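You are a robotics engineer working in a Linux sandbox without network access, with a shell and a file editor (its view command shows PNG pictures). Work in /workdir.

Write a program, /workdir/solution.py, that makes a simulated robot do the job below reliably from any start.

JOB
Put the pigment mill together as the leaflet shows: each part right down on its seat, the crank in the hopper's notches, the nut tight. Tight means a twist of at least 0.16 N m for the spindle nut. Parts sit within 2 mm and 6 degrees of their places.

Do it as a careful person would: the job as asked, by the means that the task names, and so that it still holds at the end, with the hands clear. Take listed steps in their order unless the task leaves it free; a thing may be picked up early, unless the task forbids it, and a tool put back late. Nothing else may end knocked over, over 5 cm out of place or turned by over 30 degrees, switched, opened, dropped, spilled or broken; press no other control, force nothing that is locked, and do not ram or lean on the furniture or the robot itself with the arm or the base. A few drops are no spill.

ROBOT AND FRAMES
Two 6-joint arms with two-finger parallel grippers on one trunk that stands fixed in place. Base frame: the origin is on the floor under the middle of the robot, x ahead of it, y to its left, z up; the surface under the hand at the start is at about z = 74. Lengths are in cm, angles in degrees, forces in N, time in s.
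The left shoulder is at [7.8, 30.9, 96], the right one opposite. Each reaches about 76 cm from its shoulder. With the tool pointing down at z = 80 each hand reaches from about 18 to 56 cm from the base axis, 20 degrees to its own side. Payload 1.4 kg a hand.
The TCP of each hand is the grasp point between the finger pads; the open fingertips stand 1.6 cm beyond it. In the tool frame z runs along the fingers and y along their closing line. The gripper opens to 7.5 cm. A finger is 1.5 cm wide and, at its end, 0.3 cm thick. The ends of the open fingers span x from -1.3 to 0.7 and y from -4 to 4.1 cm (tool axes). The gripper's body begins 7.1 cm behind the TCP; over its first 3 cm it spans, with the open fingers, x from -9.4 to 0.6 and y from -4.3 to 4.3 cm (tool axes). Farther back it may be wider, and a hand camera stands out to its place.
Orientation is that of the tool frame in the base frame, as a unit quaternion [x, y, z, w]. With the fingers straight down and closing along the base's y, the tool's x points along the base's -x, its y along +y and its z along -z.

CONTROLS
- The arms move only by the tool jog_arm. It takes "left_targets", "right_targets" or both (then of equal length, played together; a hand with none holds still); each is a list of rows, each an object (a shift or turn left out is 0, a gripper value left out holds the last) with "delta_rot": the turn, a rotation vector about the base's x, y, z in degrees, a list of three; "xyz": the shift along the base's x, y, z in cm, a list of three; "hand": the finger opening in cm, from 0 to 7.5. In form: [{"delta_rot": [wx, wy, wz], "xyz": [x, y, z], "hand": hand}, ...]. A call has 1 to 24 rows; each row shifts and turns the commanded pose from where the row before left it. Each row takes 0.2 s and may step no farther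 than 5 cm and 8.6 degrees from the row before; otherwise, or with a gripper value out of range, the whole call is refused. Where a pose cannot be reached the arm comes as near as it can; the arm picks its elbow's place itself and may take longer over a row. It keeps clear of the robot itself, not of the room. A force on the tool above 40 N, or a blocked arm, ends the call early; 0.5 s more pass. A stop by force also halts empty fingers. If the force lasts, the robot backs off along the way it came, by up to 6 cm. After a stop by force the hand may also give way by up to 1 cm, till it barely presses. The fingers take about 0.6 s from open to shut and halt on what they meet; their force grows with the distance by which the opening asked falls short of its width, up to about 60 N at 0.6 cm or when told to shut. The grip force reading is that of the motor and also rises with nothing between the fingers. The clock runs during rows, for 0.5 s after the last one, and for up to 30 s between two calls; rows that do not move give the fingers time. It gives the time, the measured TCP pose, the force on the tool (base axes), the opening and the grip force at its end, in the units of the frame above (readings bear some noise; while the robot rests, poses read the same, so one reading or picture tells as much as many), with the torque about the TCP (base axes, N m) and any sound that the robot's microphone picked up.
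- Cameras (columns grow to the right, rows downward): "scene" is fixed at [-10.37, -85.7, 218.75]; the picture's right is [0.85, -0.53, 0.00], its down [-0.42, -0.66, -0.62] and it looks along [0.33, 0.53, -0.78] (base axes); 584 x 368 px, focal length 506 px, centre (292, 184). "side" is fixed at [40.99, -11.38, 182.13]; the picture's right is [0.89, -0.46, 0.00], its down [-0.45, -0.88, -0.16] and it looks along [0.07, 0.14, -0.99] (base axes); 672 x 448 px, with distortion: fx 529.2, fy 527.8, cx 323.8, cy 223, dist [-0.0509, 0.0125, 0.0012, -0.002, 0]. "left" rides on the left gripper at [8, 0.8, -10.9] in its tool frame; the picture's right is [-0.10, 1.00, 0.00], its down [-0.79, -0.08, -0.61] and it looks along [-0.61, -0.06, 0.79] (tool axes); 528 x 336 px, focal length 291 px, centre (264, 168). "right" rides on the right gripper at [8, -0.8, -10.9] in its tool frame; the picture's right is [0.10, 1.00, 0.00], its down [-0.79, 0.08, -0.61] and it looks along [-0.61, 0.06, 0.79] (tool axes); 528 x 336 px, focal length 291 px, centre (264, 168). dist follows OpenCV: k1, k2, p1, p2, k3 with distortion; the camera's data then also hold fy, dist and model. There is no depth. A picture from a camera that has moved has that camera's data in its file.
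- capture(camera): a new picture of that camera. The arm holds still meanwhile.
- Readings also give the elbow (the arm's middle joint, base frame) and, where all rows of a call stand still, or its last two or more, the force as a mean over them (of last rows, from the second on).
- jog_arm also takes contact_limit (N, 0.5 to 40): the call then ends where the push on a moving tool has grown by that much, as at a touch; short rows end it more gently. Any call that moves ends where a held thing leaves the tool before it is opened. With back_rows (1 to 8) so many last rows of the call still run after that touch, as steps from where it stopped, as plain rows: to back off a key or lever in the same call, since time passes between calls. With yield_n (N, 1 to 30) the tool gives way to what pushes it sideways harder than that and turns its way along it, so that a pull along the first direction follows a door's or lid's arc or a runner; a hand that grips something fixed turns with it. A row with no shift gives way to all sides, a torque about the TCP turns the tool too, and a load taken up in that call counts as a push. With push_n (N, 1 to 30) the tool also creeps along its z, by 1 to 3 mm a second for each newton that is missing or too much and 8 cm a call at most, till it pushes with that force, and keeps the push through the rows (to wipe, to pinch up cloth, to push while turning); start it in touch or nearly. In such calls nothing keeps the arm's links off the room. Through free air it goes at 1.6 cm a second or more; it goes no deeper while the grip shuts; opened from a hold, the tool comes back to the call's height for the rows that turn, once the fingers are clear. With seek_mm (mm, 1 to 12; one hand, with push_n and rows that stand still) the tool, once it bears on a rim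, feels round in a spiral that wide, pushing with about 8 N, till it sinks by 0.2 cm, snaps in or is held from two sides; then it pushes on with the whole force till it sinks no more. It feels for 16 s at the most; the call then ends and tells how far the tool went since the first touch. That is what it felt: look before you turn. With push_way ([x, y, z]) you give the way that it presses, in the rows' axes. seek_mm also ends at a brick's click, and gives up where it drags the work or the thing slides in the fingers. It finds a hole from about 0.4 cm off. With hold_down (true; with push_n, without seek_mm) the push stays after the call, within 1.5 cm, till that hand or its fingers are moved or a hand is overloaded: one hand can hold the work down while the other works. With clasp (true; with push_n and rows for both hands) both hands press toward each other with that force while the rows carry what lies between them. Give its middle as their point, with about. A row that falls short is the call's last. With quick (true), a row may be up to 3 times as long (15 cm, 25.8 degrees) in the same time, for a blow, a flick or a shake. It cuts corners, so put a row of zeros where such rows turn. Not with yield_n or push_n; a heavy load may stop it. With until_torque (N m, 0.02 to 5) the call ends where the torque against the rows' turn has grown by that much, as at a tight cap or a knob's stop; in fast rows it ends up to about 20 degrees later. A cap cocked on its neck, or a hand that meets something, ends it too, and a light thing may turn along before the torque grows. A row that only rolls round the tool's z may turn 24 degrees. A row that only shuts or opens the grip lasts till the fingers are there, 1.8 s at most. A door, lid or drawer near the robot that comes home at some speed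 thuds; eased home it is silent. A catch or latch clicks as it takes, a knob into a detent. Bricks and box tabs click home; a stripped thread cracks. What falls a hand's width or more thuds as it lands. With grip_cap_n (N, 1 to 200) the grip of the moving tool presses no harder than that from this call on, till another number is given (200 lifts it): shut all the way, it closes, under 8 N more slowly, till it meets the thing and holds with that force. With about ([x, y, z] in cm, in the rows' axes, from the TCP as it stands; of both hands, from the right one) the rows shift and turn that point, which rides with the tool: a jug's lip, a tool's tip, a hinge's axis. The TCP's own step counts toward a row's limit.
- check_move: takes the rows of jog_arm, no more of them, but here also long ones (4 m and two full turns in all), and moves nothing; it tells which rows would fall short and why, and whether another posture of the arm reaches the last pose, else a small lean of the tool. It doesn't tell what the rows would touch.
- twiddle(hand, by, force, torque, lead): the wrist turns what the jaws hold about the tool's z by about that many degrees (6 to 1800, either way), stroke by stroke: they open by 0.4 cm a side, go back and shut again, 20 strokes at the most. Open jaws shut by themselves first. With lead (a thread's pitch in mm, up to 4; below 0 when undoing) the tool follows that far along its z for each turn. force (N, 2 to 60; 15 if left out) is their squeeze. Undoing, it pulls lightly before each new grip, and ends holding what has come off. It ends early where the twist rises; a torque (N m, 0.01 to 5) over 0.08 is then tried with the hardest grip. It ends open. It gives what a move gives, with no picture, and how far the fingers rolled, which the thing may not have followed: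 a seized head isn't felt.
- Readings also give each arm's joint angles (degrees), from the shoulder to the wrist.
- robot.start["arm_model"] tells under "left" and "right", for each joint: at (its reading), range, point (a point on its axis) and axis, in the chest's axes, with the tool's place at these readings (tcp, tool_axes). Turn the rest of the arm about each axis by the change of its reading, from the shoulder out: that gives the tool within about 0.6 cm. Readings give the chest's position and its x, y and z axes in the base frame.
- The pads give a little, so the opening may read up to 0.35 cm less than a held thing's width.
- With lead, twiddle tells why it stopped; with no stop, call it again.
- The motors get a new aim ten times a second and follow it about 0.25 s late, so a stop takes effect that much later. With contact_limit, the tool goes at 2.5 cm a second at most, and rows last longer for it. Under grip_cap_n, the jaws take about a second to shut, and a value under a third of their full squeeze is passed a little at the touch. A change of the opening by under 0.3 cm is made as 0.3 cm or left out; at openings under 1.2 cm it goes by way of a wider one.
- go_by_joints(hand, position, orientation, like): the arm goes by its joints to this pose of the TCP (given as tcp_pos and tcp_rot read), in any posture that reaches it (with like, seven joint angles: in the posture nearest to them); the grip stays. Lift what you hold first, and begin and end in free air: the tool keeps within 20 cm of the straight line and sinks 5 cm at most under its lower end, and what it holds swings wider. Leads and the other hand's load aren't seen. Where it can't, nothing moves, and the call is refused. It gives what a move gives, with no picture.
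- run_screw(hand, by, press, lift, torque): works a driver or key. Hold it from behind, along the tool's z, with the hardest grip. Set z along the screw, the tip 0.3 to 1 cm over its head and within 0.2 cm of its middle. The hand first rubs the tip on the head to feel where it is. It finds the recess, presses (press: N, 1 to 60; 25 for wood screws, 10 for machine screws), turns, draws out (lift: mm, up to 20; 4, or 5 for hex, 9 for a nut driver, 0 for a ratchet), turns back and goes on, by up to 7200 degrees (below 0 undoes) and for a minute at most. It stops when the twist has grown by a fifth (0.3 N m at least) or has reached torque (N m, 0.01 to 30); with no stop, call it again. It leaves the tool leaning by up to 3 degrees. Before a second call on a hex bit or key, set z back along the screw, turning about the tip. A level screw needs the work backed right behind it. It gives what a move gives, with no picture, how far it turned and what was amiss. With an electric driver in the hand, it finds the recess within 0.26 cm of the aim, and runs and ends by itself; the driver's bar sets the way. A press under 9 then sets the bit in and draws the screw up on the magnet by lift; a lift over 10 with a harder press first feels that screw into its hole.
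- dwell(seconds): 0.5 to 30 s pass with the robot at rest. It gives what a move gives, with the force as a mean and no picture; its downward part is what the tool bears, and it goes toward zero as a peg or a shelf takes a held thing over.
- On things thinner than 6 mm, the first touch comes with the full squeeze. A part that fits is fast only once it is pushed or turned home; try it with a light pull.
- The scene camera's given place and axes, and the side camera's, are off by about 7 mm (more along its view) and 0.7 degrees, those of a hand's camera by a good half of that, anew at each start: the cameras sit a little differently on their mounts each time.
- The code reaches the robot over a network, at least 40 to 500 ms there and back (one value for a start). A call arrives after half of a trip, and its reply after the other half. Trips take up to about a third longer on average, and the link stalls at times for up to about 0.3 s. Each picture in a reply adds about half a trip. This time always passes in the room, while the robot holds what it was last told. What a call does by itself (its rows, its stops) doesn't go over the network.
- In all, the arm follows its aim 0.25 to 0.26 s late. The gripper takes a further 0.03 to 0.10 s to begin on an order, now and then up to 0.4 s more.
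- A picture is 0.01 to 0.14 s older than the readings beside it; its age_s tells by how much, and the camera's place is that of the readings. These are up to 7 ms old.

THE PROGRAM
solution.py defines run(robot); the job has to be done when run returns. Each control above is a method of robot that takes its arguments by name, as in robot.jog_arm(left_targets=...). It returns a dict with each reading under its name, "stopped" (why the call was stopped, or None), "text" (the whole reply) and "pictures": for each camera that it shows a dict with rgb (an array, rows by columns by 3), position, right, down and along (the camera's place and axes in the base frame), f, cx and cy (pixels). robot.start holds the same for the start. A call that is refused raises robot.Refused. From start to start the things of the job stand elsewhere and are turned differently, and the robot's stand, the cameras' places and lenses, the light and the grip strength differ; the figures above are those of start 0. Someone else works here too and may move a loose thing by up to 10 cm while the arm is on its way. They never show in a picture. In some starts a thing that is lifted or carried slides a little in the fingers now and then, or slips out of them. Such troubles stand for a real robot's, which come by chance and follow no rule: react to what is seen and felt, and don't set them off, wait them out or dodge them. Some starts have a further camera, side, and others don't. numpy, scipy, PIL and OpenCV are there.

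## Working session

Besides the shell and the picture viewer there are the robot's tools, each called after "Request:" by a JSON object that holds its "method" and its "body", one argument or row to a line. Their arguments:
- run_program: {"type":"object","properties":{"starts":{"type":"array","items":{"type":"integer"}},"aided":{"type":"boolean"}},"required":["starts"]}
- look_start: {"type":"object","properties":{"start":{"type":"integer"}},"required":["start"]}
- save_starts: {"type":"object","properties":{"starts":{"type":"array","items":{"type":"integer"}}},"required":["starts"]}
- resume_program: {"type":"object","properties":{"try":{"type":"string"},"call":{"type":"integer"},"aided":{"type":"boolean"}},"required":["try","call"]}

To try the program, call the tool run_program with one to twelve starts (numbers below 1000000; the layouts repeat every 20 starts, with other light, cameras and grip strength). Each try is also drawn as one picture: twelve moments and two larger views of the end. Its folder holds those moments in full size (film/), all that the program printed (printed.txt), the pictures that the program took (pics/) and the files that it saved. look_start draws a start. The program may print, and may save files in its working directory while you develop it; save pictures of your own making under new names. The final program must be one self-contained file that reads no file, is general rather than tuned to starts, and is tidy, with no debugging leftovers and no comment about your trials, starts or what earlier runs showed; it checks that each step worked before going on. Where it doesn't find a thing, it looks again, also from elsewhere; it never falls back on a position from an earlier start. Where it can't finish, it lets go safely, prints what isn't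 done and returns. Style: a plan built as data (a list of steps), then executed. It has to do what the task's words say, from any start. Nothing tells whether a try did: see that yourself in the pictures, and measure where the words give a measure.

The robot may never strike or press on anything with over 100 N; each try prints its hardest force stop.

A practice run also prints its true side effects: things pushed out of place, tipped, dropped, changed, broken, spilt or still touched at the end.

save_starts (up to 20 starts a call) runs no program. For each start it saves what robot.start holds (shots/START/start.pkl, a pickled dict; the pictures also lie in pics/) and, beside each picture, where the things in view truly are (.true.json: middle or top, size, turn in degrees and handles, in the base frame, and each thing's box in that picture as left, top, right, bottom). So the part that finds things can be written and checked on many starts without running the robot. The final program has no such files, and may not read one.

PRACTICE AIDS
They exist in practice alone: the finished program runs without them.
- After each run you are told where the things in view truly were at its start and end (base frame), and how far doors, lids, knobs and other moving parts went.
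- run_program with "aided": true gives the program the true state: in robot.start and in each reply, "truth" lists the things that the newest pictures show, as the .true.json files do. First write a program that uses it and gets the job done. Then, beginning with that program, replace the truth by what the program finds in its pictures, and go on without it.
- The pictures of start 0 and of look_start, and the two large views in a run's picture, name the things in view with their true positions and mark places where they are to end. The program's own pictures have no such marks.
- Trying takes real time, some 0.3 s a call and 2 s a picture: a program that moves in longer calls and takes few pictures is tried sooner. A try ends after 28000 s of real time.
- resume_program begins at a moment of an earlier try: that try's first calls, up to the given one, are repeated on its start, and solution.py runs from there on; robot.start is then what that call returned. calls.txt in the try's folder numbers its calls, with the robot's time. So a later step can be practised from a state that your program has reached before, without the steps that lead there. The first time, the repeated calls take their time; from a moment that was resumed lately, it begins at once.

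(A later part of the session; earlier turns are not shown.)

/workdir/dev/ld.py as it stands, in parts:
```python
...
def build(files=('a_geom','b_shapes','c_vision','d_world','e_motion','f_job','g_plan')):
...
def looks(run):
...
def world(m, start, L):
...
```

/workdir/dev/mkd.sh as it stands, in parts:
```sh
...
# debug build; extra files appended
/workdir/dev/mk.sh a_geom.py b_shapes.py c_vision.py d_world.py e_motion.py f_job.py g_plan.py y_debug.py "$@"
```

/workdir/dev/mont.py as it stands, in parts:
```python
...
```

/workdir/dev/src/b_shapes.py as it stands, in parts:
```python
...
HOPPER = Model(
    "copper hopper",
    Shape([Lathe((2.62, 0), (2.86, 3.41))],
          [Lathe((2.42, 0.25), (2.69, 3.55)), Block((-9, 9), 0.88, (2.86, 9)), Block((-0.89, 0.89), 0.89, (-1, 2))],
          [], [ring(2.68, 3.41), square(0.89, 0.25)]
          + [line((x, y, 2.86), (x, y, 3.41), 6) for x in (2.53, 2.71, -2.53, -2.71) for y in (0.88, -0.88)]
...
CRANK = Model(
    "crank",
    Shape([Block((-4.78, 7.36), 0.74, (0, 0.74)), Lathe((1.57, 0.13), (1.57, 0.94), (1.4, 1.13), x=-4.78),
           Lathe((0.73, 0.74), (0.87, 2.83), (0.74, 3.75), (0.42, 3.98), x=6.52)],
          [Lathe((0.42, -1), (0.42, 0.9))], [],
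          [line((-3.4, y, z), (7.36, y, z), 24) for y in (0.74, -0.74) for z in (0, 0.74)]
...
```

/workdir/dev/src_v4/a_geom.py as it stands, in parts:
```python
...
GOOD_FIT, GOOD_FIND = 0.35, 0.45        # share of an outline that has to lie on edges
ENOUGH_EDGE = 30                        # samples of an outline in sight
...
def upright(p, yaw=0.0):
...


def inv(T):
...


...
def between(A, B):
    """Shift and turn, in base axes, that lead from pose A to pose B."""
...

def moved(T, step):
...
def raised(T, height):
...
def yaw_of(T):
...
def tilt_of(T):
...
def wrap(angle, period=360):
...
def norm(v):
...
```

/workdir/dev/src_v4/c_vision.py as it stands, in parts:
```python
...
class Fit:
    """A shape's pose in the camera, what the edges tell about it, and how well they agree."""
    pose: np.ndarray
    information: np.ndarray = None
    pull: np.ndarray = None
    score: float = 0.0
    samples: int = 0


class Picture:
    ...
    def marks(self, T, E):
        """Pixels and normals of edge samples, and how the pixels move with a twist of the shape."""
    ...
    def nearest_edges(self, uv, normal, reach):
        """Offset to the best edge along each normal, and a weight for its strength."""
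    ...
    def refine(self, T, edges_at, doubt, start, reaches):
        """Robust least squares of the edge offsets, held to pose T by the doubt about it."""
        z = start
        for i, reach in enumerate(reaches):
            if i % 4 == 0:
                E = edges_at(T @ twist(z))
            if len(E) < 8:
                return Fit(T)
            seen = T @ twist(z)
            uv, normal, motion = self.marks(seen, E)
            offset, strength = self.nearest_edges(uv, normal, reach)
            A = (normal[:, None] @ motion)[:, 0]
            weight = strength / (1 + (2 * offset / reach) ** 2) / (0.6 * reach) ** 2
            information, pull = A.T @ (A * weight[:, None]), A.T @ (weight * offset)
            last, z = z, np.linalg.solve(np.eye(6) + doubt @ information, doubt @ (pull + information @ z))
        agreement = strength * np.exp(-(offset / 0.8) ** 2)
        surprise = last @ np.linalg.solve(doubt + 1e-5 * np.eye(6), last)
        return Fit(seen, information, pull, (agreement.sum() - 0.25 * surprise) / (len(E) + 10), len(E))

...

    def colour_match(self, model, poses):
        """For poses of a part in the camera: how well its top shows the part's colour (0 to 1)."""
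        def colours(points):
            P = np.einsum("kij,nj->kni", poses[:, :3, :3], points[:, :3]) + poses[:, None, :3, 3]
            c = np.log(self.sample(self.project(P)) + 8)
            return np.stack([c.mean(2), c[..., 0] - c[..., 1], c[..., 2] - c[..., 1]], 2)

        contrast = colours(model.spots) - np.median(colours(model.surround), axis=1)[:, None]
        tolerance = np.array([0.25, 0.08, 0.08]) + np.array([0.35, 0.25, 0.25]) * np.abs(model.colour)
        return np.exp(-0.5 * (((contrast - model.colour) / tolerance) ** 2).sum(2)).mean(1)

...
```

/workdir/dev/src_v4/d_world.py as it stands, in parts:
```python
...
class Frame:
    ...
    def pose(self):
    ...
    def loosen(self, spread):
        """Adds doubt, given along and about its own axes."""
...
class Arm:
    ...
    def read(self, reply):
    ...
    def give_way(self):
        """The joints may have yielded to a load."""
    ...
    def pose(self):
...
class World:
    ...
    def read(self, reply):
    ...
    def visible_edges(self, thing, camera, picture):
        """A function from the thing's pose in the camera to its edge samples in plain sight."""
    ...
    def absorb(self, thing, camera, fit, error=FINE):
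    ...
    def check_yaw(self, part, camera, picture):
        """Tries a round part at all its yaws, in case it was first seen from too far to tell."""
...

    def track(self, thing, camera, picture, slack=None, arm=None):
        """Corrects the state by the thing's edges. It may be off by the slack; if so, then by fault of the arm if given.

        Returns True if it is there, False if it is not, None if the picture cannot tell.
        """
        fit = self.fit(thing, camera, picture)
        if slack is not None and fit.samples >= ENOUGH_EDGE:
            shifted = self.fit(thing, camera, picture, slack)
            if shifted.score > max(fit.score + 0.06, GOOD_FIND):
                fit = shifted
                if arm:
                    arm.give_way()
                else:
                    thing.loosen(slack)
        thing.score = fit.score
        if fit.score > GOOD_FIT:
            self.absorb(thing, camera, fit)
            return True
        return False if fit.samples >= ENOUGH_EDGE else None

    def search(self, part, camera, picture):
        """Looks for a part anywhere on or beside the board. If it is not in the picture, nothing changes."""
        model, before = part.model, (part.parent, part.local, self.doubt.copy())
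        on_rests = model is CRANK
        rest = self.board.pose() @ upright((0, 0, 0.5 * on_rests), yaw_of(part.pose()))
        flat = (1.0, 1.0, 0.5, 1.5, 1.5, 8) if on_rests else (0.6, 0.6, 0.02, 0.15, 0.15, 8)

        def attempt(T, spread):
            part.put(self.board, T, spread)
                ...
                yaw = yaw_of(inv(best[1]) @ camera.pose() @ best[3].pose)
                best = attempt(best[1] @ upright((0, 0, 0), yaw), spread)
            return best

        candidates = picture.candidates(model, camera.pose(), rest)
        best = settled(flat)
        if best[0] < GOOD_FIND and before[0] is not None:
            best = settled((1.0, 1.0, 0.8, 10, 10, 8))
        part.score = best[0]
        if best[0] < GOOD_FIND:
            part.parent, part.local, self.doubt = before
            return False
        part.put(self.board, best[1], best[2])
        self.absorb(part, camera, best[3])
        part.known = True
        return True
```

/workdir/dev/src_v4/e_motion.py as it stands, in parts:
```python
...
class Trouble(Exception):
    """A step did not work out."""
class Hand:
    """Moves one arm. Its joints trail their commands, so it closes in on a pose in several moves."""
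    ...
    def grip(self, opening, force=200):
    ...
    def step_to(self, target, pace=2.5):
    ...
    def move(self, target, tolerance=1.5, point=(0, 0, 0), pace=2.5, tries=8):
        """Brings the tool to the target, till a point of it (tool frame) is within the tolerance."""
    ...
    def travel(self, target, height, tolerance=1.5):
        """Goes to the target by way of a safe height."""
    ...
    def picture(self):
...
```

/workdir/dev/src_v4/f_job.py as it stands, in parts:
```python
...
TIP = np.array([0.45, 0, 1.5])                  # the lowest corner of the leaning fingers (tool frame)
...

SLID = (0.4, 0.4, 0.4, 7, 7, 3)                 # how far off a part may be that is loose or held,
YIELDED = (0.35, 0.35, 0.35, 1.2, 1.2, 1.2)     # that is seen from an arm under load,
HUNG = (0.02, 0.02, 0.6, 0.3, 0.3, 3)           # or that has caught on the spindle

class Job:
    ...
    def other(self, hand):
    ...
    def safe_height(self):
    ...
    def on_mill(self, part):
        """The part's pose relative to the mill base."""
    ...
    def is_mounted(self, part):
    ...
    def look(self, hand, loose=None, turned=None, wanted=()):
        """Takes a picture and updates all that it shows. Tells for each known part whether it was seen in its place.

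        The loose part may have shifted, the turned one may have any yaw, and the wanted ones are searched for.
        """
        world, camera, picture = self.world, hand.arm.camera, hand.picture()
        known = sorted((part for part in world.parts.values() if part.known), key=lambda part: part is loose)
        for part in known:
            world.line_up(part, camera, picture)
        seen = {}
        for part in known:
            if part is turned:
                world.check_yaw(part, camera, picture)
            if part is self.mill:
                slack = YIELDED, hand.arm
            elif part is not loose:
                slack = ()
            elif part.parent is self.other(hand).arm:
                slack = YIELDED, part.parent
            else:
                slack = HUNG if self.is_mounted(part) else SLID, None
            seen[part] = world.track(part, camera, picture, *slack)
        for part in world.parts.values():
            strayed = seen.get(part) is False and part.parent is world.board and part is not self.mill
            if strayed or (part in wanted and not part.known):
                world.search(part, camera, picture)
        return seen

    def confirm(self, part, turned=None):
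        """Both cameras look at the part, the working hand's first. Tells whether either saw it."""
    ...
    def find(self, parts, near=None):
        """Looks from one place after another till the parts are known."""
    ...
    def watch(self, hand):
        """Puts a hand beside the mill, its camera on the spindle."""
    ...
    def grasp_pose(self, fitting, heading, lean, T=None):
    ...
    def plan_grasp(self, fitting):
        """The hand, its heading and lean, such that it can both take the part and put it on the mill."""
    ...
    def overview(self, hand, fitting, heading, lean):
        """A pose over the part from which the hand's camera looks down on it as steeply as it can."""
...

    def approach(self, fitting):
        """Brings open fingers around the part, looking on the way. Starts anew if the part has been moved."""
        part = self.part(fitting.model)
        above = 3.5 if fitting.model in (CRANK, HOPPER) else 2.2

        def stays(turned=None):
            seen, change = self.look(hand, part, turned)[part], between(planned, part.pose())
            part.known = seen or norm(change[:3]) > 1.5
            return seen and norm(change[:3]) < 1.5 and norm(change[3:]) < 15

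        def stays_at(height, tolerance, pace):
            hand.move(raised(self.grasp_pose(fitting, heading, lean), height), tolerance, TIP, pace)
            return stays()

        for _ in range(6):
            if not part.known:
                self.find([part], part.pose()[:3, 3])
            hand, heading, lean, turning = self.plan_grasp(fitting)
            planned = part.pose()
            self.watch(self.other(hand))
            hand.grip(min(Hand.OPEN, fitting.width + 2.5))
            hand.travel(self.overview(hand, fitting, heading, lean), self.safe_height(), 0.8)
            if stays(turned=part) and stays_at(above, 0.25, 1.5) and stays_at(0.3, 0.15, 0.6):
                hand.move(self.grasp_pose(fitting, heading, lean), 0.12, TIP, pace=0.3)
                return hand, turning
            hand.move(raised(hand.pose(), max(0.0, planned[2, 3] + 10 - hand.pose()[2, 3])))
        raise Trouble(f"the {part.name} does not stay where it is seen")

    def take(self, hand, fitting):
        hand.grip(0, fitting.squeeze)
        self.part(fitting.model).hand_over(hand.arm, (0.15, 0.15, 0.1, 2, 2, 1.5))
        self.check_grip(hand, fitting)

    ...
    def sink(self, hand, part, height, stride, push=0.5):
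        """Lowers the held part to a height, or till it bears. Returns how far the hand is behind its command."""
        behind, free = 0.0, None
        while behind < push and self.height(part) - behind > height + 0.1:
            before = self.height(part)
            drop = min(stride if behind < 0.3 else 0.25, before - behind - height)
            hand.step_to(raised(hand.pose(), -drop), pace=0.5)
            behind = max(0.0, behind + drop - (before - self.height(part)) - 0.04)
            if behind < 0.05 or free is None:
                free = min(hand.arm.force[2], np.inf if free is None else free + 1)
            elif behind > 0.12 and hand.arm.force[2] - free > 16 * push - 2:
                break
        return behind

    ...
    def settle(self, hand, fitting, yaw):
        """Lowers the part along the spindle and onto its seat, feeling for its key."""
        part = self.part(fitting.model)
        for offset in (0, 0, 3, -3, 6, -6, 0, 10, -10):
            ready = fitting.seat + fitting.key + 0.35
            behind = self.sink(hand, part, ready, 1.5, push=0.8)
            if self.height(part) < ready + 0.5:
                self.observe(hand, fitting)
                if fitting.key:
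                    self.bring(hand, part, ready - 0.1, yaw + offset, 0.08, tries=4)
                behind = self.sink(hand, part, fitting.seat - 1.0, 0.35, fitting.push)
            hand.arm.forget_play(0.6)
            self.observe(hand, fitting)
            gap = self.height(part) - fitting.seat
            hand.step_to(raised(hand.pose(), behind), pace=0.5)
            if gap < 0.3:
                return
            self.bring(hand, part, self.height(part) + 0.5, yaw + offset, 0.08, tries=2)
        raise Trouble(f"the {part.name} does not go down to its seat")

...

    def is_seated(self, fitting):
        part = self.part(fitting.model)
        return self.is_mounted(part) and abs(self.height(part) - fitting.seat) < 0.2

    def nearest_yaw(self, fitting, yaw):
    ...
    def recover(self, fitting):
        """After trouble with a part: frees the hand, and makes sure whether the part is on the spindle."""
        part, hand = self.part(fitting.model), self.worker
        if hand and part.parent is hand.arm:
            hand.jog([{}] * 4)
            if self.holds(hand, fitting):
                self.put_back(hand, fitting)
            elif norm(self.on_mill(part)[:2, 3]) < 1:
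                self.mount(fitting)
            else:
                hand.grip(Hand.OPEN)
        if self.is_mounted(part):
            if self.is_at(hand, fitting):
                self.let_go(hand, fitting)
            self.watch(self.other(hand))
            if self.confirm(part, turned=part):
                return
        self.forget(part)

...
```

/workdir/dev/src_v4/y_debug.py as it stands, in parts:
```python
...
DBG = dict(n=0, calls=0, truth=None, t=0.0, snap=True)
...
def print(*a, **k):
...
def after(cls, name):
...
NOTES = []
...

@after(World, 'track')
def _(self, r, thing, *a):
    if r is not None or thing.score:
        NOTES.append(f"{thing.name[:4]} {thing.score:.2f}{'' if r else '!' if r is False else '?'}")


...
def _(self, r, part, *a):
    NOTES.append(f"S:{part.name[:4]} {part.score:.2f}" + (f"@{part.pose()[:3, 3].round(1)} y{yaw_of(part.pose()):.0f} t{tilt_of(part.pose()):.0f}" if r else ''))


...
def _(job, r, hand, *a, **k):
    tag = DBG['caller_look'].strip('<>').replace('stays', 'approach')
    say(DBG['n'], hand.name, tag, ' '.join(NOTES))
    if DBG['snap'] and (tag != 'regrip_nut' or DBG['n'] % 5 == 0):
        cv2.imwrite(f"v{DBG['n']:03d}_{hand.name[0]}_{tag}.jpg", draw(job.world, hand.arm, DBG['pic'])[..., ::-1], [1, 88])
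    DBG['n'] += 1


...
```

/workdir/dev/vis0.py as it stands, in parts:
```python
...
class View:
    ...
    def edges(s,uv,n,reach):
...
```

```bash
cd /workdir/runs; python3 - <<'E'
import glob,re,collections,numpy as np
for d in sorted(glob.glob('01[56]_*')):
    L=open(d+'/dbg.txt').read().splitlines(); cur=None; out=collections.defaultdict(list)
    for l in L:
        if 'PLAN' in l: cur=l.split('PLAN ')[1][:4]
        m=re.search(r'sink ([-\d.]+) behind ([\d.]+) \[(.*?)\]',l)
        if m and cur in('beds','copp','cran') :
            top={'beds':5.9,'copp':9.62,'cran':12.3}[cur]
            if float(m[1])<top and float(m[2])>0.1: out[cur].append('%s(%.2f)'%(m[1],np.hypot(*np.array(m[3].split(),float))))
    print(d[-7:], ' | '.join(k+' '+' '.join(v) for k,v in out.items()))
E
grep -l "runner stone rel \[.* 4\.[0-9]* *\]" 01[56]*/dbg.txt
```

```text
start20 beds 5.34(0.03) 5.51(0.26) 5.11(0.08) 5.29(0.09) 4.46(0.08) | copp 8.61(0.22) | cran 11.46(0.18)
start21 beds 5.4(0.07) 4.41(0.06) | copp 8.88(0.82) 0.12(27.16) 9.3(0.81) 8.98(0.76) 8.62(0.26) | cran 11.41(0.25)
start22 beds 4.38(0.04) | copp 9.2(0.57) 8.94(0.52) 8.82(1.00) 0.1(27.52) 8.59(0.16) | cran 11.46(0.14)
start23 beds 4.52(0.09) | copp 8.51(0.33) | cran 11.44(0.13)
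start24 beds 5.31(0.10) 5.24(0.03) 5.22(0.10) 5.41(0.04) 5.28(0.14) 5.3(0.02) 4.2(0.17) | copp 8.51(0.19) | cran 11.42(0.30)
start25 beds 4.36(0.09) | copp 8.46(0.19) | cran 11.47(0.15)
start26 beds 4.47(0.14) | copp 8.52(0.20) | cran 11.42(0.10)
start27 beds 5.32(0.16) 4.28(0.13) | copp 8.42(0.22) | cran 11.4(0.61)
start28 beds 5.41(0.09) 5.34(0.10) 4.28(0.08) | copp 8.6(0.17) | cran 11.42(0.07)
start29 beds 4.42(0.08) | copp 8.5(0.16) | cran 11.43(0.10)
start30 beds 4.43(0.07) | copp 8.54(0.12) | cran 11.4(0.30)
start31 beds 4.39(0.07) | copp 8.63(0.14) | cran 11.48(0.12)
start21 beds 4.58(0.08) | copp 8.47(0.20) | cran 11.33(0.21)
start22 beds 5.21(0.01) 5.23(0.22) 4.3(0.11) | copp 9.18(1.07)
start25 beds 4.35(0.13) | copp 8.65(0.29) | cran 11.49(0.17)
start26 beds 4.39(0.07) | copp 8.97(1.30) -0.09(27.35) 8.56(0.16) | cran 11.36(0.29)
start32 beds 4.48(0.08) | copp 8.48(0.16) | cran 11.4(0.24)
start33 beds 4.25(0.07) | copp 9.13(0.64) 0.01(27.27) 8.54(0.17) | cran 11.46(0.13)
start34 beds 4.42(0.13) | copp 9.23(0.22) 9.11(0.45) 8.6(0.26) | cran 11.41(0.33)
start35 beds 4.37(0.15) | copp 8.48(0.25) | cran 11.35(0.11)
start36 beds 4.35(0.04) | copp 8.67(0.20) | cran 11.39(0.52)
start37 beds 4.45(0.07) | copp 8.52(0.29) | cran 11.48(0.11)
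start38 beds 4.41(0.09) | copp 8.56(0.18) | cran 11.46(0.15)
start39 beds 4.34(0.09) | copp 8.45(0.24) | cran 11.42(0.19)
015_start25/dbg.txt
016_start25/dbg.txt
```

```bash
cd /workdir/runs; grep -n "runner\|sink\|PRINT\|SAVED" 016_start25/dbg.txt | sed -n 5,32p | cut -c1-200; grep -n -B8 -A6 "runner stone rel \[.* 4\.[0-9]* *\]" 015_start25/dbg.txt | cut -c1-200 | head -40
```

```text
34:[  68  102.6] SAVED 1
35:[  68  102.6] PLAN runner stone right [ 49.61  40.   -33.96] TRUE [52.0, -18.5, 76.8] yaw -55.0 tilt 0 foot 75.3
43:[  97  143.1]    runner stone rel [-1.01  1.19 15.22] yaw -1.2 (mill -1.9) tilt [ 0.44 -2.12] TRUE [53.5, -1.2, 91.9] yaw -91.0 tilt 2 foot 90.3 F [-6.  -3.8 -2.7] w 5.37
46:[ 104  150.9]    runner stone rel [ 0.02 -0.56 14.17] yaw -3.4 (mill -1.9) tilt [0.04 0.37] TRUE [54.4, -2.6, 90.9] yaw -92.0 tilt 0 foot 89.4 F [ 6.3  3.  -0.8] w 5.37
49:[ 112  159.8]    runner stone rel [-0.31  0.65 14.55] yaw -1.4 (mill -1.9) tilt [1.48 0.45] TRUE [54.2, -1.7, 91.2] yaw -90.0 tilt 1 foot 89.7 F [3.8 2.9 0.1] w 5.37
52:[ 124  173.1]    runner stone rel [-0.07 -0.14 14.3 ] yaw -2.0 (mill -1.9) tilt [-0.68 -0.19] TRUE [54.4, -2.4, 91.0] yaw -90.0 tilt 1 foot 89.4 F [ 5.8  4.4 -1.2] w 5.37
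53:[ 128  179.6]     sink 12.89 behind 0.0 [-0.01 -0.  ] [-0.2 -0.3  0.9]
56:[ 130  179.6]    runner stone rel [ 0.01 -0.02 12.88] yaw -2.3 (mill -1.9) tilt [ 0.07 -0.08] TRUE [54.4, -2.1, 89.6] yaw -91.0 tilt 0 foot 88.1 F [-0.2 -0.3  0.9] w 5.37
57:[ 134  187.5]     sink 6.87 behind 0.0 [ 0.06 -0.21] [-1.6  0.4  3. ]
60:[ 136  187.5]    runner stone rel [-0.01  0.03  4.81] yaw -1.1 (mill -1.9) tilt [-2.29 -0.1 ] TRUE [54.5, -2.1, 83.4] yaw -91.0 tilt 0 foot 81.9 F [-1.6  0.4  3. ] w 5.37
61:[ 136  187.5]     sink 4.81 behind 0.0 [-0.01  0.03] [-1.6  0.4  3. ]
64:[ 138  187.5]    runner stone rel [-0.01  0.03  4.79] yaw -1.1 (mill -1.9) tilt [-2.14 -0.02] TRUE [54.5, -2.1, 83.4] yaw -91.0 tilt 0 foot 81.9 F [-1.6  0.4  3. ] w 5.37
67:[ 143  196.1]    runner stone rel [ 0.03 -0.    6.62] yaw -1.2 (mill -1.8) tilt [-0.04 -0.  ] TRUE [54.5, -2.0, 83.4] yaw -91.0 tilt 0 foot 81.9 F [ 0.2 -0.8  0.4] w 6.85
68:[ 143  196.1] SAVED 2
84:[ 194  267.6]     sink 12.96 behind 0.0 [ 0.01 -0.02] [0.6 1.  1.5]
88:[ 198  272.9]     sink 9.91 behind 0.0 [0.13 0.34] [-0.7 -0.5  0. ]
92:[ 204  279.6]     sink 8.65 behind 0.14 [ 0.07 -0.28] [-2.6  1.9 11.9]
99:[ 211  286.5] SAVED 3
118:[ 266  360.1]     sink 13.01 behind 0.0 [ 0.24 -0.1 ] [ 0.4 -0.4 -0.4]
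122:[ 269  363.5]     sink 12.41 behind 0.0 [-0.07  0.06] [ 1.2 -0.5 -0.3]
126:[ 278  373.6]     sink 11.49 behind 0.24 [0.17 0.01] [-3.5 -2.5  9.3]
133:[ 285  380.4] SAVED 4
149:[ 329  443.4]     sink 13.19 behind 0.03 [-0.04  0.03] [-1.6 -0.5  8.1]
153:[ 334  449.1]     sink 13.09 behind 0.17 [0.04 0.01] [-11.7  -6.   11.9]
207:[ 540  865.7] SAVED 5
212:[ 546  875.3] SAVED 6
237:[ 606  987.9] SAVED 7
240:[ 608  987.9] SAVED 8
68-[ 144  196.1]    runner stone rel [-0.12  0.35  6.89] yaw -90.1 (mill -0.2) tilt [0.36 0.16] TRUE [54.5, -2.0, 83.4] yaw -90.0 tilt 0 foot 81.9 F [-1.5  2.2  5.9] w 5.37
69-[ 146  200.3]     sink 6.63 behind 0.36 [-0.08  0.3 ] [-7.1  0.3 17.2]
70-[ 147  200.3] 42 right confirm mill 0.63 beds 0.45 runn 0.58
71-[ 148  200.3] 43 left confirm mill 0.58 beds 0.47 spin 0.54 runn 0.69
72-[ 148  200.3]    runner stone rel [-0.07  0.35  6.86] yaw -89.7 (mill -0.3) tilt [0.33 0.04] TRUE [54.5, -2.0, 83.4] yaw -89.0 tilt 0 foot 81.9 F [-7.1  0.3 17.2] w 5.37
73-[ 152  206.8]     sink 7.06 behind 0.05 [-0.    0.17] [0.3 6.3 4.6]
74-[ 153  206.8] 44 right confirm mill 0.64 beds 0.49 runn 0.55
75-[ 154  206.8] 45 left confirm mill 0.61 beds 0.58 spin 0.55 runn 0.67
76:[ 154  206.8]    runner stone rel [-0.07  0.22  6.84] yaw -90.1 (mill -0.3) tilt [ 0.43 -0.09] TRUE [54.5, -2.1, 83.4] yaw -90.0 tilt 0 foot 81.9 F [0.3 6.3 4.6] w 5.37
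77-[ 157  212.2]     sink 6.61 behind 0.6 [-0.04  0.17] [-11.6  -0.6  14.2]
78-[ 158  212.2] 46 right confirm mill 0.64 beds 0.44 runn 0.58
79-[ 159  212.2] 47 left confirm mill 0.58 beds 0.46 spin 0.56 runn 0.77
80-[ 159  212.2]    runner stone rel [-0.01  0.23  6.83] yaw -90.1 (mill -0.3) tilt [ 0.57 -0.33] TRUE [54.6, -2.0, 83.4] yaw -90.0 tilt 1 foot 81.9 F [-11.6  -0.6  14.2] w 5.37
81-[ 163  218.8]     sink 7.19 behind 0.18 [-0.02  0.11] [-2.1  5.5  0. ]
82-[ 164  218.8] 48 right confirm mill 0.66 beds 0.56 runn 0.62
```

```bash
cd /workdir/runs; sed -n 54,67p 016_start25/dbg.txt | cut -c1-200; ls 016_start25 | grep "v03[0-9]\|v04[0-2]"; cat ../dev/mv.py
```

```text
[ 129  179.6] 34 right confirm mill 0.79 beds 0.70 runn 0.67
[ 130  179.6] 35 left confirm mill 0.65 beds 0.64 cran 0.57 spin 0.54 runn 0.63
[ 130  179.6]    runner stone rel [ 0.01 -0.02 12.88] yaw -2.3 (mill -1.9) tilt [ 0.07 -0.08] TRUE [54.4, -2.1, 89.6] yaw -91.0 tilt 0 foot 88.1 F [-0.2 -0.3  0.9] w 5.37
[ 134  187.5]     sink 6.87 behind 0.0 [ 0.06 -0.21] [-1.6  0.4  3. ]
[ 135  187.5] 36 right confirm mill 0.65 beds 0.46 runn 0.64
[ 136  187.5] 37 left confirm mill 0.61 beds 0.50 spin 0.54 runn 0.61
[ 136  187.5]    runner stone rel [-0.01  0.03  4.81] yaw -1.1 (mill -1.9) tilt [-2.29 -0.1 ] TRUE [54.5, -2.1, 83.4] yaw -91.0 tilt 0 foot 81.9 F [-1.6  0.4  3. ] w 5.37
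[ 136  187.5]     sink 4.81 behind 0.0 [-0.01  0.03] [-1.6  0.4  3. ]
[ 137  187.5] 38 right confirm mill 0.61 beds 0.52 runn 0.65
[ 138  187.5] 39 left confirm mill 0.60 beds 0.47 spin 0.53 runn 0.60
[ 138  187.5]    runner stone rel [-0.01  0.03  4.79] yaw -1.1 (mill -1.9) tilt [-2.14 -0.02] TRUE [54.5, -2.1, 83.4] yaw -91.0 tilt 0 foot 81.9 F [-1.6  0.4  3. ] w 5.37
[ 142  196.1] 40 right confirm mill 0.67 beds 0.49 runn 0.77
[ 143  196.1] 41 left confirm mill 0.60 beds 0.44 spin 0.51 runn 0.61
[ 143  196.1]    runner stone rel [ 0.03 -0.    6.62] yaw -1.2 (mill -1.8) tilt [-0.04 -0.  ] TRUE [54.5, -2.0, 83.4] yaw -91.0 tilt 0 foot 81.9 F [ 0.2 -0.8  0.4] w 6.85
v030_r_confirm.jpg
v031_l_confirm.jpg
v032_r_confirm.jpg
v033_l_confirm.jpg
v034_r_confirm.jpg
v035_l_confirm.jpg
v036_r_confirm.jpg
v037_l_confirm.jpg
v038_r_confirm.jpg
v039_l_confirm.jpg
v040_r_confirm.jpg
v041_l_confirm.jpg
v042_r_watch.jpg
import sys,glob
from PIL import Image
from mont import mont
d=glob.glob(f'/workdir/runs/{sys.argv[1]}*')[0]; idx=[int(i) for i in sys.argv[2].split(',')]
box=[int(x) for x in sys.argv[5].split(',')] if len(sys.argv)>5 else (0,0,1056,560)
fs=[glob.glob(f'{d}/v{i:03d}_*')[0] for i in idx]
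mont([Image.open(f).crop(box) for f in fs],'/workdir/z.png',int(sys.argv[3]) if len(sys.argv)>3 else 2,float(sys.argv[4]) if len(sys.argv)>4 else .8,[f.split('/')[-1] for f in fs])
```

```bash
cd /workdir/dev; python3 mv.py 016_start25 34,35,36,37 2 0.7
```

```text
(no output)
```

View /workdir/z.png

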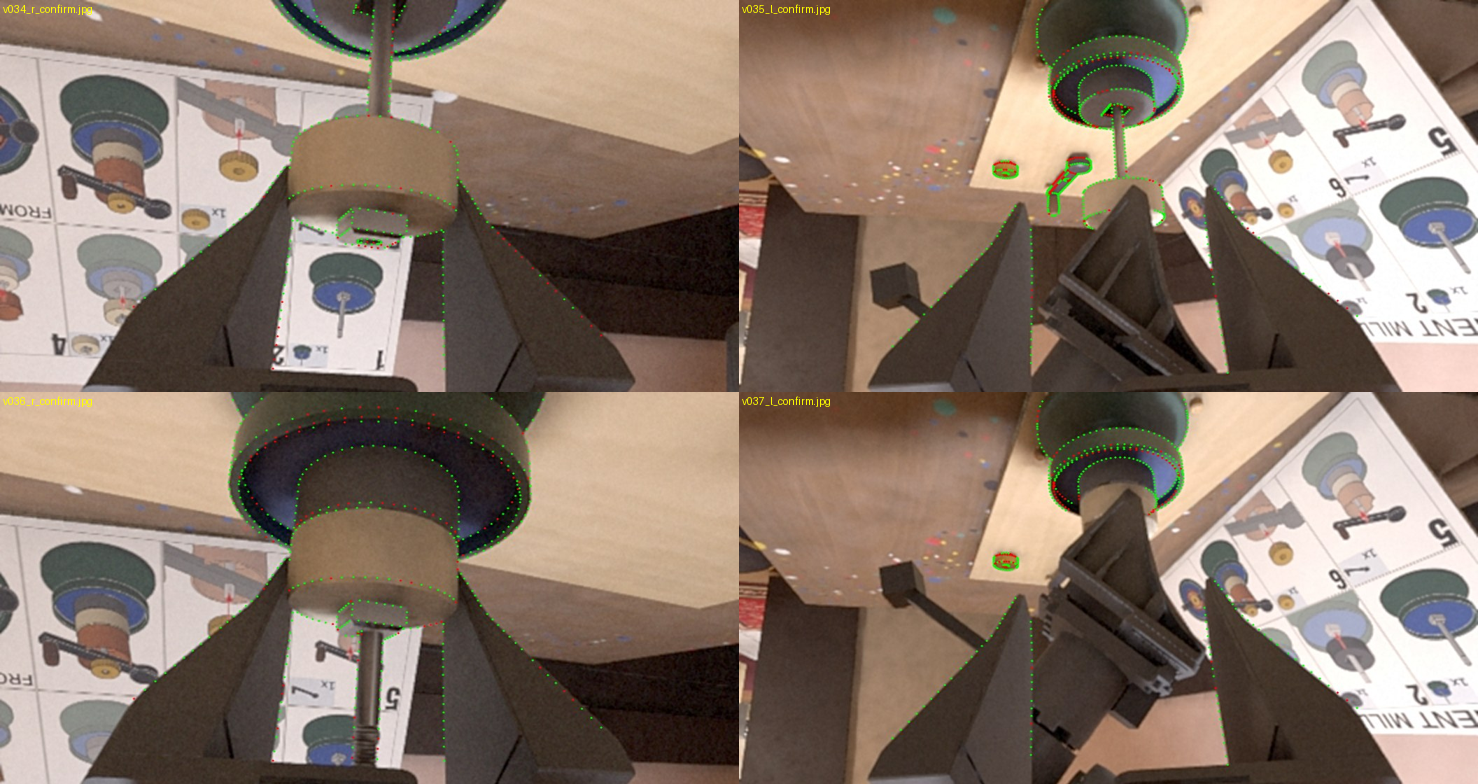

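```bash
cd /workdir/dev/src; python3 - <<'E'
def sub(f, *pairs):
    s=open(f).read()
    for a,b in pairs:
        assert s.count(a)==1,(f,a,s.count(a))
        s=s.replace(a,b)
    open(f,'w').write(s)

sub('c_vision.py',
("    samples: int = 0\n", "    samples: int = 0\n    surprise: float = 0.0          # squared distance from the expected pose, in standard deviations\n"),
("(agreement.sum() - 0.25 * surprise) / (len(E) + 10), len(E))", "(agreement.sum() - 0.25 * surprise) / (len(E) + 10), len(E), surprise)"),
("    def colour_match(self, model, poses):", '''    def yaw_merit(self, T, E):
        """How many of the edge samples that move with the shape's yaw lie on edges in the picture."""
        if len(E) < 8:
            return 0.0
        uv, normal, motion = self.marks(T, E)
        offset, strength = self.nearest_edges(uv, normal, 1.2)
        return (strength ** 2 * np.exp(-offset ** 2)) @ (abs((normal[:, None] @ motion)[:, 0, 5]) > 0.08)

    def colour_match(self, model, poses):'''))

s=open('d_world.py').read()
old=s[s.index("    def track(self"):s.index("    def search(self")]
sub('d_world.py',(old,'''    def sharpen_yaw(self, part, camera, picture):
        """Sets a part's yaw by edges that are too short to count in a fit, like the sides of notches."""
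        yaws, edges_at = np.arange(-15, 15.1, 1.5), self.visible_edges(part, camera, picture)
        poses = [inv(camera.pose()) @ part.pose() @ upright((0, 0, 0), yaw) for yaw in yaws]
        merits = np.array([picture.yaw_merit(T, edges_at(T)) for T in poses])
        best = yaws[merits.argmax()]
        if abs(best) > 2 and merits.max() > 1.4 * merits[abs(yaws - best) > 4].max():
            part.local = part.local @ upright((0, 0, 0), best)
            part.loosen((0, 0, 0, 0, 0, 2))
            self.track(part, camera, picture)

    def track(self, thing, camera, picture, slacks=(), arm=None):
        """Corrects the state by the thing's edges. It may be off by one of the slacks: the arm's fault, if given.

        Returns True if it is there, False if it is not, None if the picture cannot tell.
        """
        fit = self.fit(thing, camera, picture)
        for slack in slacks if fit.samples >= ENOUGH_EDGE else ():
            shifted = self.fit(thing, camera, picture, slack)
            if shifted.score > max(fit.score + 0.06, GOOD_FIND) and shifted.surprise < 16:
                fit = shifted
                if arm:
                    arm.give_way()
                else:
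                    thing.loosen(slack)
            if fit.score > GOOD_FIND:
                break
        if fit.score > GOOD_FIT:
            self.absorb(thing, camera, fit)
            return True
        return False if fit.samples >= ENOUGH_EDGE else None

'''),("        part.score = best[0]\n",""))

s=open('f_job.py').read()
old_appr=s[s.index("    def approach(self"):s.index("    def take(self")]
sub('f_job.py',
('''SLID = (0.4, 0.4, 0.4, 7, 7, 3)                 # how far off a part may be that is loose or held,
''','''SLID = (0.4, 0.4, 0.4, 7, 7, 3)                 # how far off a part may be that is loose or held,
PIVOTED = (0.7, 0.7, 0.5, 13, 13, 6)            # that has been pushed round in the fingers,
'''),
('''            if part is self.mill:
                slack = YIELDED, hand.arm
            elif part is not loose:
                slack = ()
            elif part.parent is self.other(hand).arm:
                slack = YIELDED, part.parent
            else:
                slack = HUNG if self.is_mounted(part) else SLID, None
            seen[part] = world.track(part, camera, picture, *slack)
''','''            if part is self.mill:
                seen[part] = world.track(part, camera, picture, [YIELDED], hand.arm)
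            elif part is not loose:
                seen[part] = world.track(part, camera, picture)
            elif part.parent is self.other(hand).arm:
                seen[part] = world.track(part, camera, picture, [YIELDED], part.parent)
            else:
                slacks = {world.board: [SLID], hand.arm: [SLID, PIVOTED]}.get(part.parent, [HUNG, SLID])
                seen[part] = world.track(part, camera, picture, slacks)
                if seen[part] and part.model is HOPPER:
                    world.sharpen_yaw(part, camera, picture)
'''),
(old_appr,'''    def close_in(self, hand, fitting, heading, lean):
        """Brings open fingers around the part, looking on the way. Tells whether the part stayed in its place."""
        part = self.part(fitting.model)
        planned, above = part.pose(), 3.5 if fitting.model in (CRANK, HOPPER) else 2.2
        self.watch(self.other(hand))
        hand.grip(min(Hand.OPEN, fitting.width + 2.5))
        hand.travel(self.overview(hand, fitting, heading, lean), self.safe_height(), 0.8)
        for height, tolerance, pace in ((above, 0.25, 1.5), (0.3, 0.15, 0.6), (0, 0.12, 0.3)):
            seen = self.look(hand, part, turned=part if height == above else None)[part]
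            change = between(planned, part.pose())
            if not seen or norm(change[:3]) > 1.5 or norm(change[3:]) > 15:
                part.known = seen or norm(change[:3]) > 1.5
                hand.move(raised(hand.pose(), max(0.0, planned[2, 3] + 10 - hand.pose()[2, 3])))
                return False
            hand.move(raised(self.grasp_pose(fitting, heading, lean), height), tolerance, TIP, pace)
        return True

    def approach(self, fitting):
        """Gets a hand around the part, anew if the part has been moved. Returns the hand and the turn planned."""
        part = self.part(fitting.model)
        for _ in range(6):
            if not part.known:
                self.find([part], part.pose()[:3, 3])
            hand, heading, lean, turning = self.plan_grasp(fitting)
            if self.close_in(hand, fitting, heading, lean):
                return hand, turning
        raise Trouble(f"the {part.name} does not stay where it is seen")

'''),
('''        behind, free = 0.0, None
''','''        behind, free, track = 0.0, None, None
'''),
('''                free = min(hand.arm.force[2], np.inf if free is None else free + 1)
            elif behind > 0.12 and hand.arm.force[2] - free > 16 * push - 2:
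                break
''','''                free, track = min(hand.arm.force[2], np.inf if free is None else free + 1), hand.pose()
            elif behind > 0.12 and (hand.arm.force[2] - free > 16 * push - 2
                                    or norm((hand.pose() - track)[:2, 3]) > push):
                break
'''),
('''        """Lowers the held part to a height, or till it bears. Returns how far the hand is behind its command."""''',
'''        """Lowers the held part to a height, or till it bears or skids. Returns how far the hand trails its command."""'''),
('''            gap = self.height(part) - fitting.seat
            hand.step_to(raised(hand.pose(), behind), pace=0.5)
            if gap < 0.3:
                return
''','''            down = self.is_down(fitting, 0.3)
            hand.step_to(raised(hand.pose(), behind), pace=0.5)
            if down:
                return
'''),
('''    def is_seated(self, fitting):
        part = self.part(fitting.model)
        return self.is_mounted(part) and abs(self.height(part) - fitting.seat) < 0.2
''','''    def is_down(self, fitting, gap):
        """Whether the part is level, and no farther from its seat than the gap."""
        T = self.on_mill(self.part(fitting.model))
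        return -0.5 < T[2, 3] - fitting.seat < gap and tilt_of(T) < 5

    def is_seated(self, fitting):
        return self.is_mounted(self.part(fitting.model)) and self.is_down(fitting, 0.2)
'''),
('''            if self.confirm(part, turned=part):
''','''            if self.confirm(part, turned=part) and self.height(part) > fitting.seat - 0.5:
'''))

sub('y_debug.py',
('''@after(World, 'track')
def _(self, r, thing, *a):
    if r is not None or thing.score:
        NOTES.append(f"{thing.name[:4]} {thing.score:.2f}{'' if r else '!' if r is False else '?'}")
''','''SCORES = []


@after(World, 'fit')
def _(self, r, thing, *a):
    SCORES.append((DBG['caller_fit'], r.score))


@after(World, 'track')
def _(self, r, thing, *a):
    sc = [s for c, s in SCORES if c == 'track']
    SCORES.clear()
    if r is not None or sc[0]:
        NOTES.append(f"{thing.name[:4]} {'/'.join('%.2f' % s for i, s in enumerate(sc) if i == 0 or s > sc[0] + .06 or i > 1)}{'' if r else '!' if r is False else '?'}")


@after(World, 'sharpen_yaw')
def _(self, r, part, *a):
    NOTES.append(f"y{yaw_of(part.pose()):.0f}")
'''),
('''    NOTES.append(f"S:{part.name[:4]} {part.score:.2f}"''','''    best = max([s for c, s in SCORES if c == 'attempt'], default=0)
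    SCORES.clear()
    NOTES.append(f"S:{part.name[:4]} {best:.2f}"'''),
(".replace('stays', 'approach')",".replace('close_in', 'approach')"))
E
cd ..; ./mkd.sh; cat replay.py; cat drops.py
```

```text
1700 solution.py
"""replay.py RUN... : replays a logged run through its own solution.py, and saves the world after each look."""
import sys, os, pickle, glob, importlib.util, tempfile, numpy as np
from PIL import Image
def pics(s, r):
    r = dict(r); P = {}
    for c, v in r.get('pictures', {}).items():
        s.file = s.files.pop(0); assert s.file.endswith(c + '.png'), (s.file, c)
        P[c] = dict(v, rgb=np.array(Image.open(s.file).convert('RGB')))
    r['pictures'] = P
    return r
class Done(BaseException): pass
class Fake:
    class Refused(Exception): pass
    def __init__(s, d):
        s.d = d; s.start, s.L = pickle.load(open(d + '/log.pkl', 'rb')); s.i = 0
        s.files = sorted([f for f in glob.glob(d + '/pics/*.png') if '/000_' not in f], key=lambda f: int(f.split('/')[-1].split('_')[0]))
    def __getattr__(s, name):
        def call(**kw):
            if s.i >= len(s.L): raise Done
            n, k, r = s.L[s.i]; s.i += 1
            assert n == name, (s.i, n, name)
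            return pics(s, r)
        return call
def main(d):
    os.chdir(tempfile.mkdtemp())
    spec = importlib.util.spec_from_file_location('sol', d + '/solution.py'); m = importlib.util.module_from_spec(spec); sys.modules['sol'] = m; spec.loader.exec_module(m)
    m.DBG['snap'] = False
    robot = Fake(d); out = []
    @m.after(m.Job, 'look')
    def _(job, r, hand, *a, **k):
        w = job.world
        out.append(dict(n=m.DBG['n'] - 1, call=robot.i, file=robot.file, hand=hand.name, tag=sys._getframe(2).f_code.co_name + '/' + sys._getframe(3).f_code.co_name + '/' + sys._getframe(4).f_code.co_name, doubt=w.doubt.copy(), board=w.board.local.copy(), truth=m.DBG['truth'],
                        meta=robot.L[robot.i - 1][2]['pictures'][hand.name],
                        arms=[(a.errors.copy(), a.camera.local.copy(), a.angles.copy(), a.reported.copy(), a.opening) for a in w.arms],
                        parts={n: (p.local.copy(), p.known, w.members.index(p.parent) if p.parent else None) for n, p in w.parts.items()}))
        if w.parts['spindle nut'].parent is w.parts['mill base']: raise Done
    try: m.plain_run(m.Spy(robot))
    except Done: pass
    pickle.dump(out, open(d + '/looks.pkl', 'wb')); print(d, len(out), robot.i, len(robot.L))
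if __name__ == '__main__':
    for r in sys.argv[1:]:
        for d in sorted(glob.glob('/workdir/runs/' + r)):
            try: main(d)
            except AssertionError as e: print(d, 'diverged', e)
from lg import *
names=['bedstone','runner stone','copper hopper','crank','spindle nut']
for d in sorted(glob.glob('/workdir/runs/*/log.pkl')):
    run=d.split('/')[-2]
    try: st,L=log(run)
    except Exception as e: continue
    if not L or len(L[0])!=3: continue
    for i,(n,kw,r) in enumerate(L):
        if r.get('stopped') and 'left the tool' in r['stopped']:
            h='left' if 'left_targets' in kw else 'right'
            prev={}
            for j in range(i):
                for t in L[j][2].get('truth') or []: prev[t['name']]=t
            p=np.array(L[i-1][2].get(h+'_tcp_pos') or L[i-2][2].get(h+'_tcp_pos') or L[i-3][2].get(h+'_tcp_pos'))
            nm=min([x for x in names if x in prev],key=lambda x:np.linalg.norm(np.array(prev[x]['centre'])-p)) if prev else None
            aft=[tr(x[2],nm) for x in L[i:i+12] if tr(x[2],nm)]
            print(run,i+1,nm,kind(n,kw),r['stopped'][:18],'tcp',r[h+'_tcp_pos'],'before',nm and prev[nm]['centre'],'after',aft and (aft[-1]['centre'],aft[-1]['tilt']), 'thud' if 'thud' in r['text'] else '')
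```

```bash
cd /workdir/dev; export OMP_NUM_THREADS=1 OPENBLAS_NUM_THREADS=1; cat > h4.py <<'E'
from ld import *
m = build(); np.set_printoptions(suppress=True, precision=1, linewidth=220)
for run in sys.argv[1:]:
    start, LL = looks(run); psi = 0; last = {}
    for L in LL:
        for t in L['truth'] or []: last[t['name']] = t
        if not L['tag'].startswith('stays/approach'): continue
        w, cam, pic = world(m, start, L); p=w.parts['copper hopper']; c=w.parts['crank']
        if m.norm((p.pose() - cam.parent.pose())[:2, 3]) > 4 or p.parent is not w.board: continue
        psi = m.wrap(m.yaw_of(c.pose()) - last['crank']['yaw']); e=[]
        for y in (0, 7, -7, 22, 36, -36, 50, 90):
            w, cam, pic = world(m, start, L); p=w.parts['copper hopper']
            p.local = p.local @ m.upright((0,0,0), y)
            w.check_yaw(p, cam, pic); a=m.wrap(m.yaw_of(p.pose()) - psi - last[p.name]['yaw'], 180)
            w.track(p, cam, pic, [m.SLID]); w.sharpen_yaw(p, cam, pic)
            e.append((a,m.wrap(m.yaw_of(p.pose()) - psi - last[p.name]['yaw'], 180)))
        print(run, L['n'], *np.array(e).T, flush=True)
E
A=$(cd ../runs; ls -d 016_* | head -6); B=$(cd ../runs; ls -d 016_* | tail -6)
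time (python3 h4.py $A > a.txt & python3 h4.py $B > b.txt; wait); cat a.txt b.txt
```

```text
016_start21 44 [-0.1  6.9 -7.1  6.9  5.9 -6.1  4.9 -0.1] [1.  1.  0.3 1.  1.  0.9 1.  1. ]
016_start22 49 [ 7.1 14.1  0.1 -0.9 -1.9  1.1 -2.9 -7.9] [0.6 0.7 0.6 0.6 0.6 0.6 0.6 0.6]
016_start22 51 [ 7. 14. -0. -1. 13.  1. -3. -8.] [0.7 0.7 0.6 0.6 0.7 0.6 0.6 0.6]
016_start22 97 [18. 25. 26. 25. 39. 27. 38. 18.] [18. 25. 26. 25. 39. 27. 38. 18.]
016_start25 43 [-0.6  6.4 -7.6 -8.6  5.4  8.4  4.4 -0.6] [-0.  -0.  -1.4 -1.6  0.1  0.1  0.1 -0. ]
016_start26 45 [11.1  3.1  4.1  3.1  2.1  5.1  1.1 -3.9] [0.4 0.3 0.3 0.3 0.3 0.3 0.3 0.3]
016_start26 62 [-0.7  6.3 -7.7 -8.7  5.3 -6.7  4.3 -0.7] [0.2 0.3 0.2 0.2 0.2 0.2 0.3 0.2]
016_start32 43 [-0.6  6.4 -7.6  6.4  5.4  8.4  4.4 -0.6] [-0.2 -0.1 -0.2 -0.1 -0.1 -0.1 -0.1 -0.2]
016_start33 41 [ 4.2 11.2 -2.8 -3.8 -4.8 -1.8 -5.8  4.2] [0.1 0.1 0.  0.  0.  0.  0.  0.1]
016_start33 57 [-0.2  6.8 -7.2 -8.2  5.8 -6.2  4.8 -0.2] [ 0.2  0.5  0.  -0.1  0.5 -0.2  0.4  0.2]
016_start34 40 [  4.3  11.3  -2.7  -3.7  -4.7  -1.7  -5.7 -10.7] [0.2 0.3 0.2 0.2 0.2 0.2 0.2 0.2]
016_start35 37 [-0.2  6.8 -7.2  6.8  5.8 -6.2  4.8 -0.2] [0.5 0.6 0.4 0.6 0.6 0.5 0.6 0.5]
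016_start36 45 [-0.6  6.4 -7.6  6.4  5.4  8.4  4.4 -0.6] [0.2 0.2 0.2 0.2 0.2 0.3 0.2 0.2]
016_start37 39 [-0.5  6.5 -7.5  6.5  5.5  8.5  4.5 -0.5] [0.7 0.7 0.7 0.7 0.7 0.8 0.7 0.7]
016_start38 49 [-0.5  6.5 -7.5  6.5  5.5 -6.5  4.5 -0.5] [0.1 0.1 0.  0.1 0.1 0.  0.1 0.1]
016_start39 41 [-0.2  6.8 -7.2  6.8  5.8 -6.2  4.8 -0.2] [ 0.5  0.6  0.3  0.6  0.5 -0.1  0.6  0.5]
real	1m8.701s
user	1m44.045s
sys	0m1.138s
```

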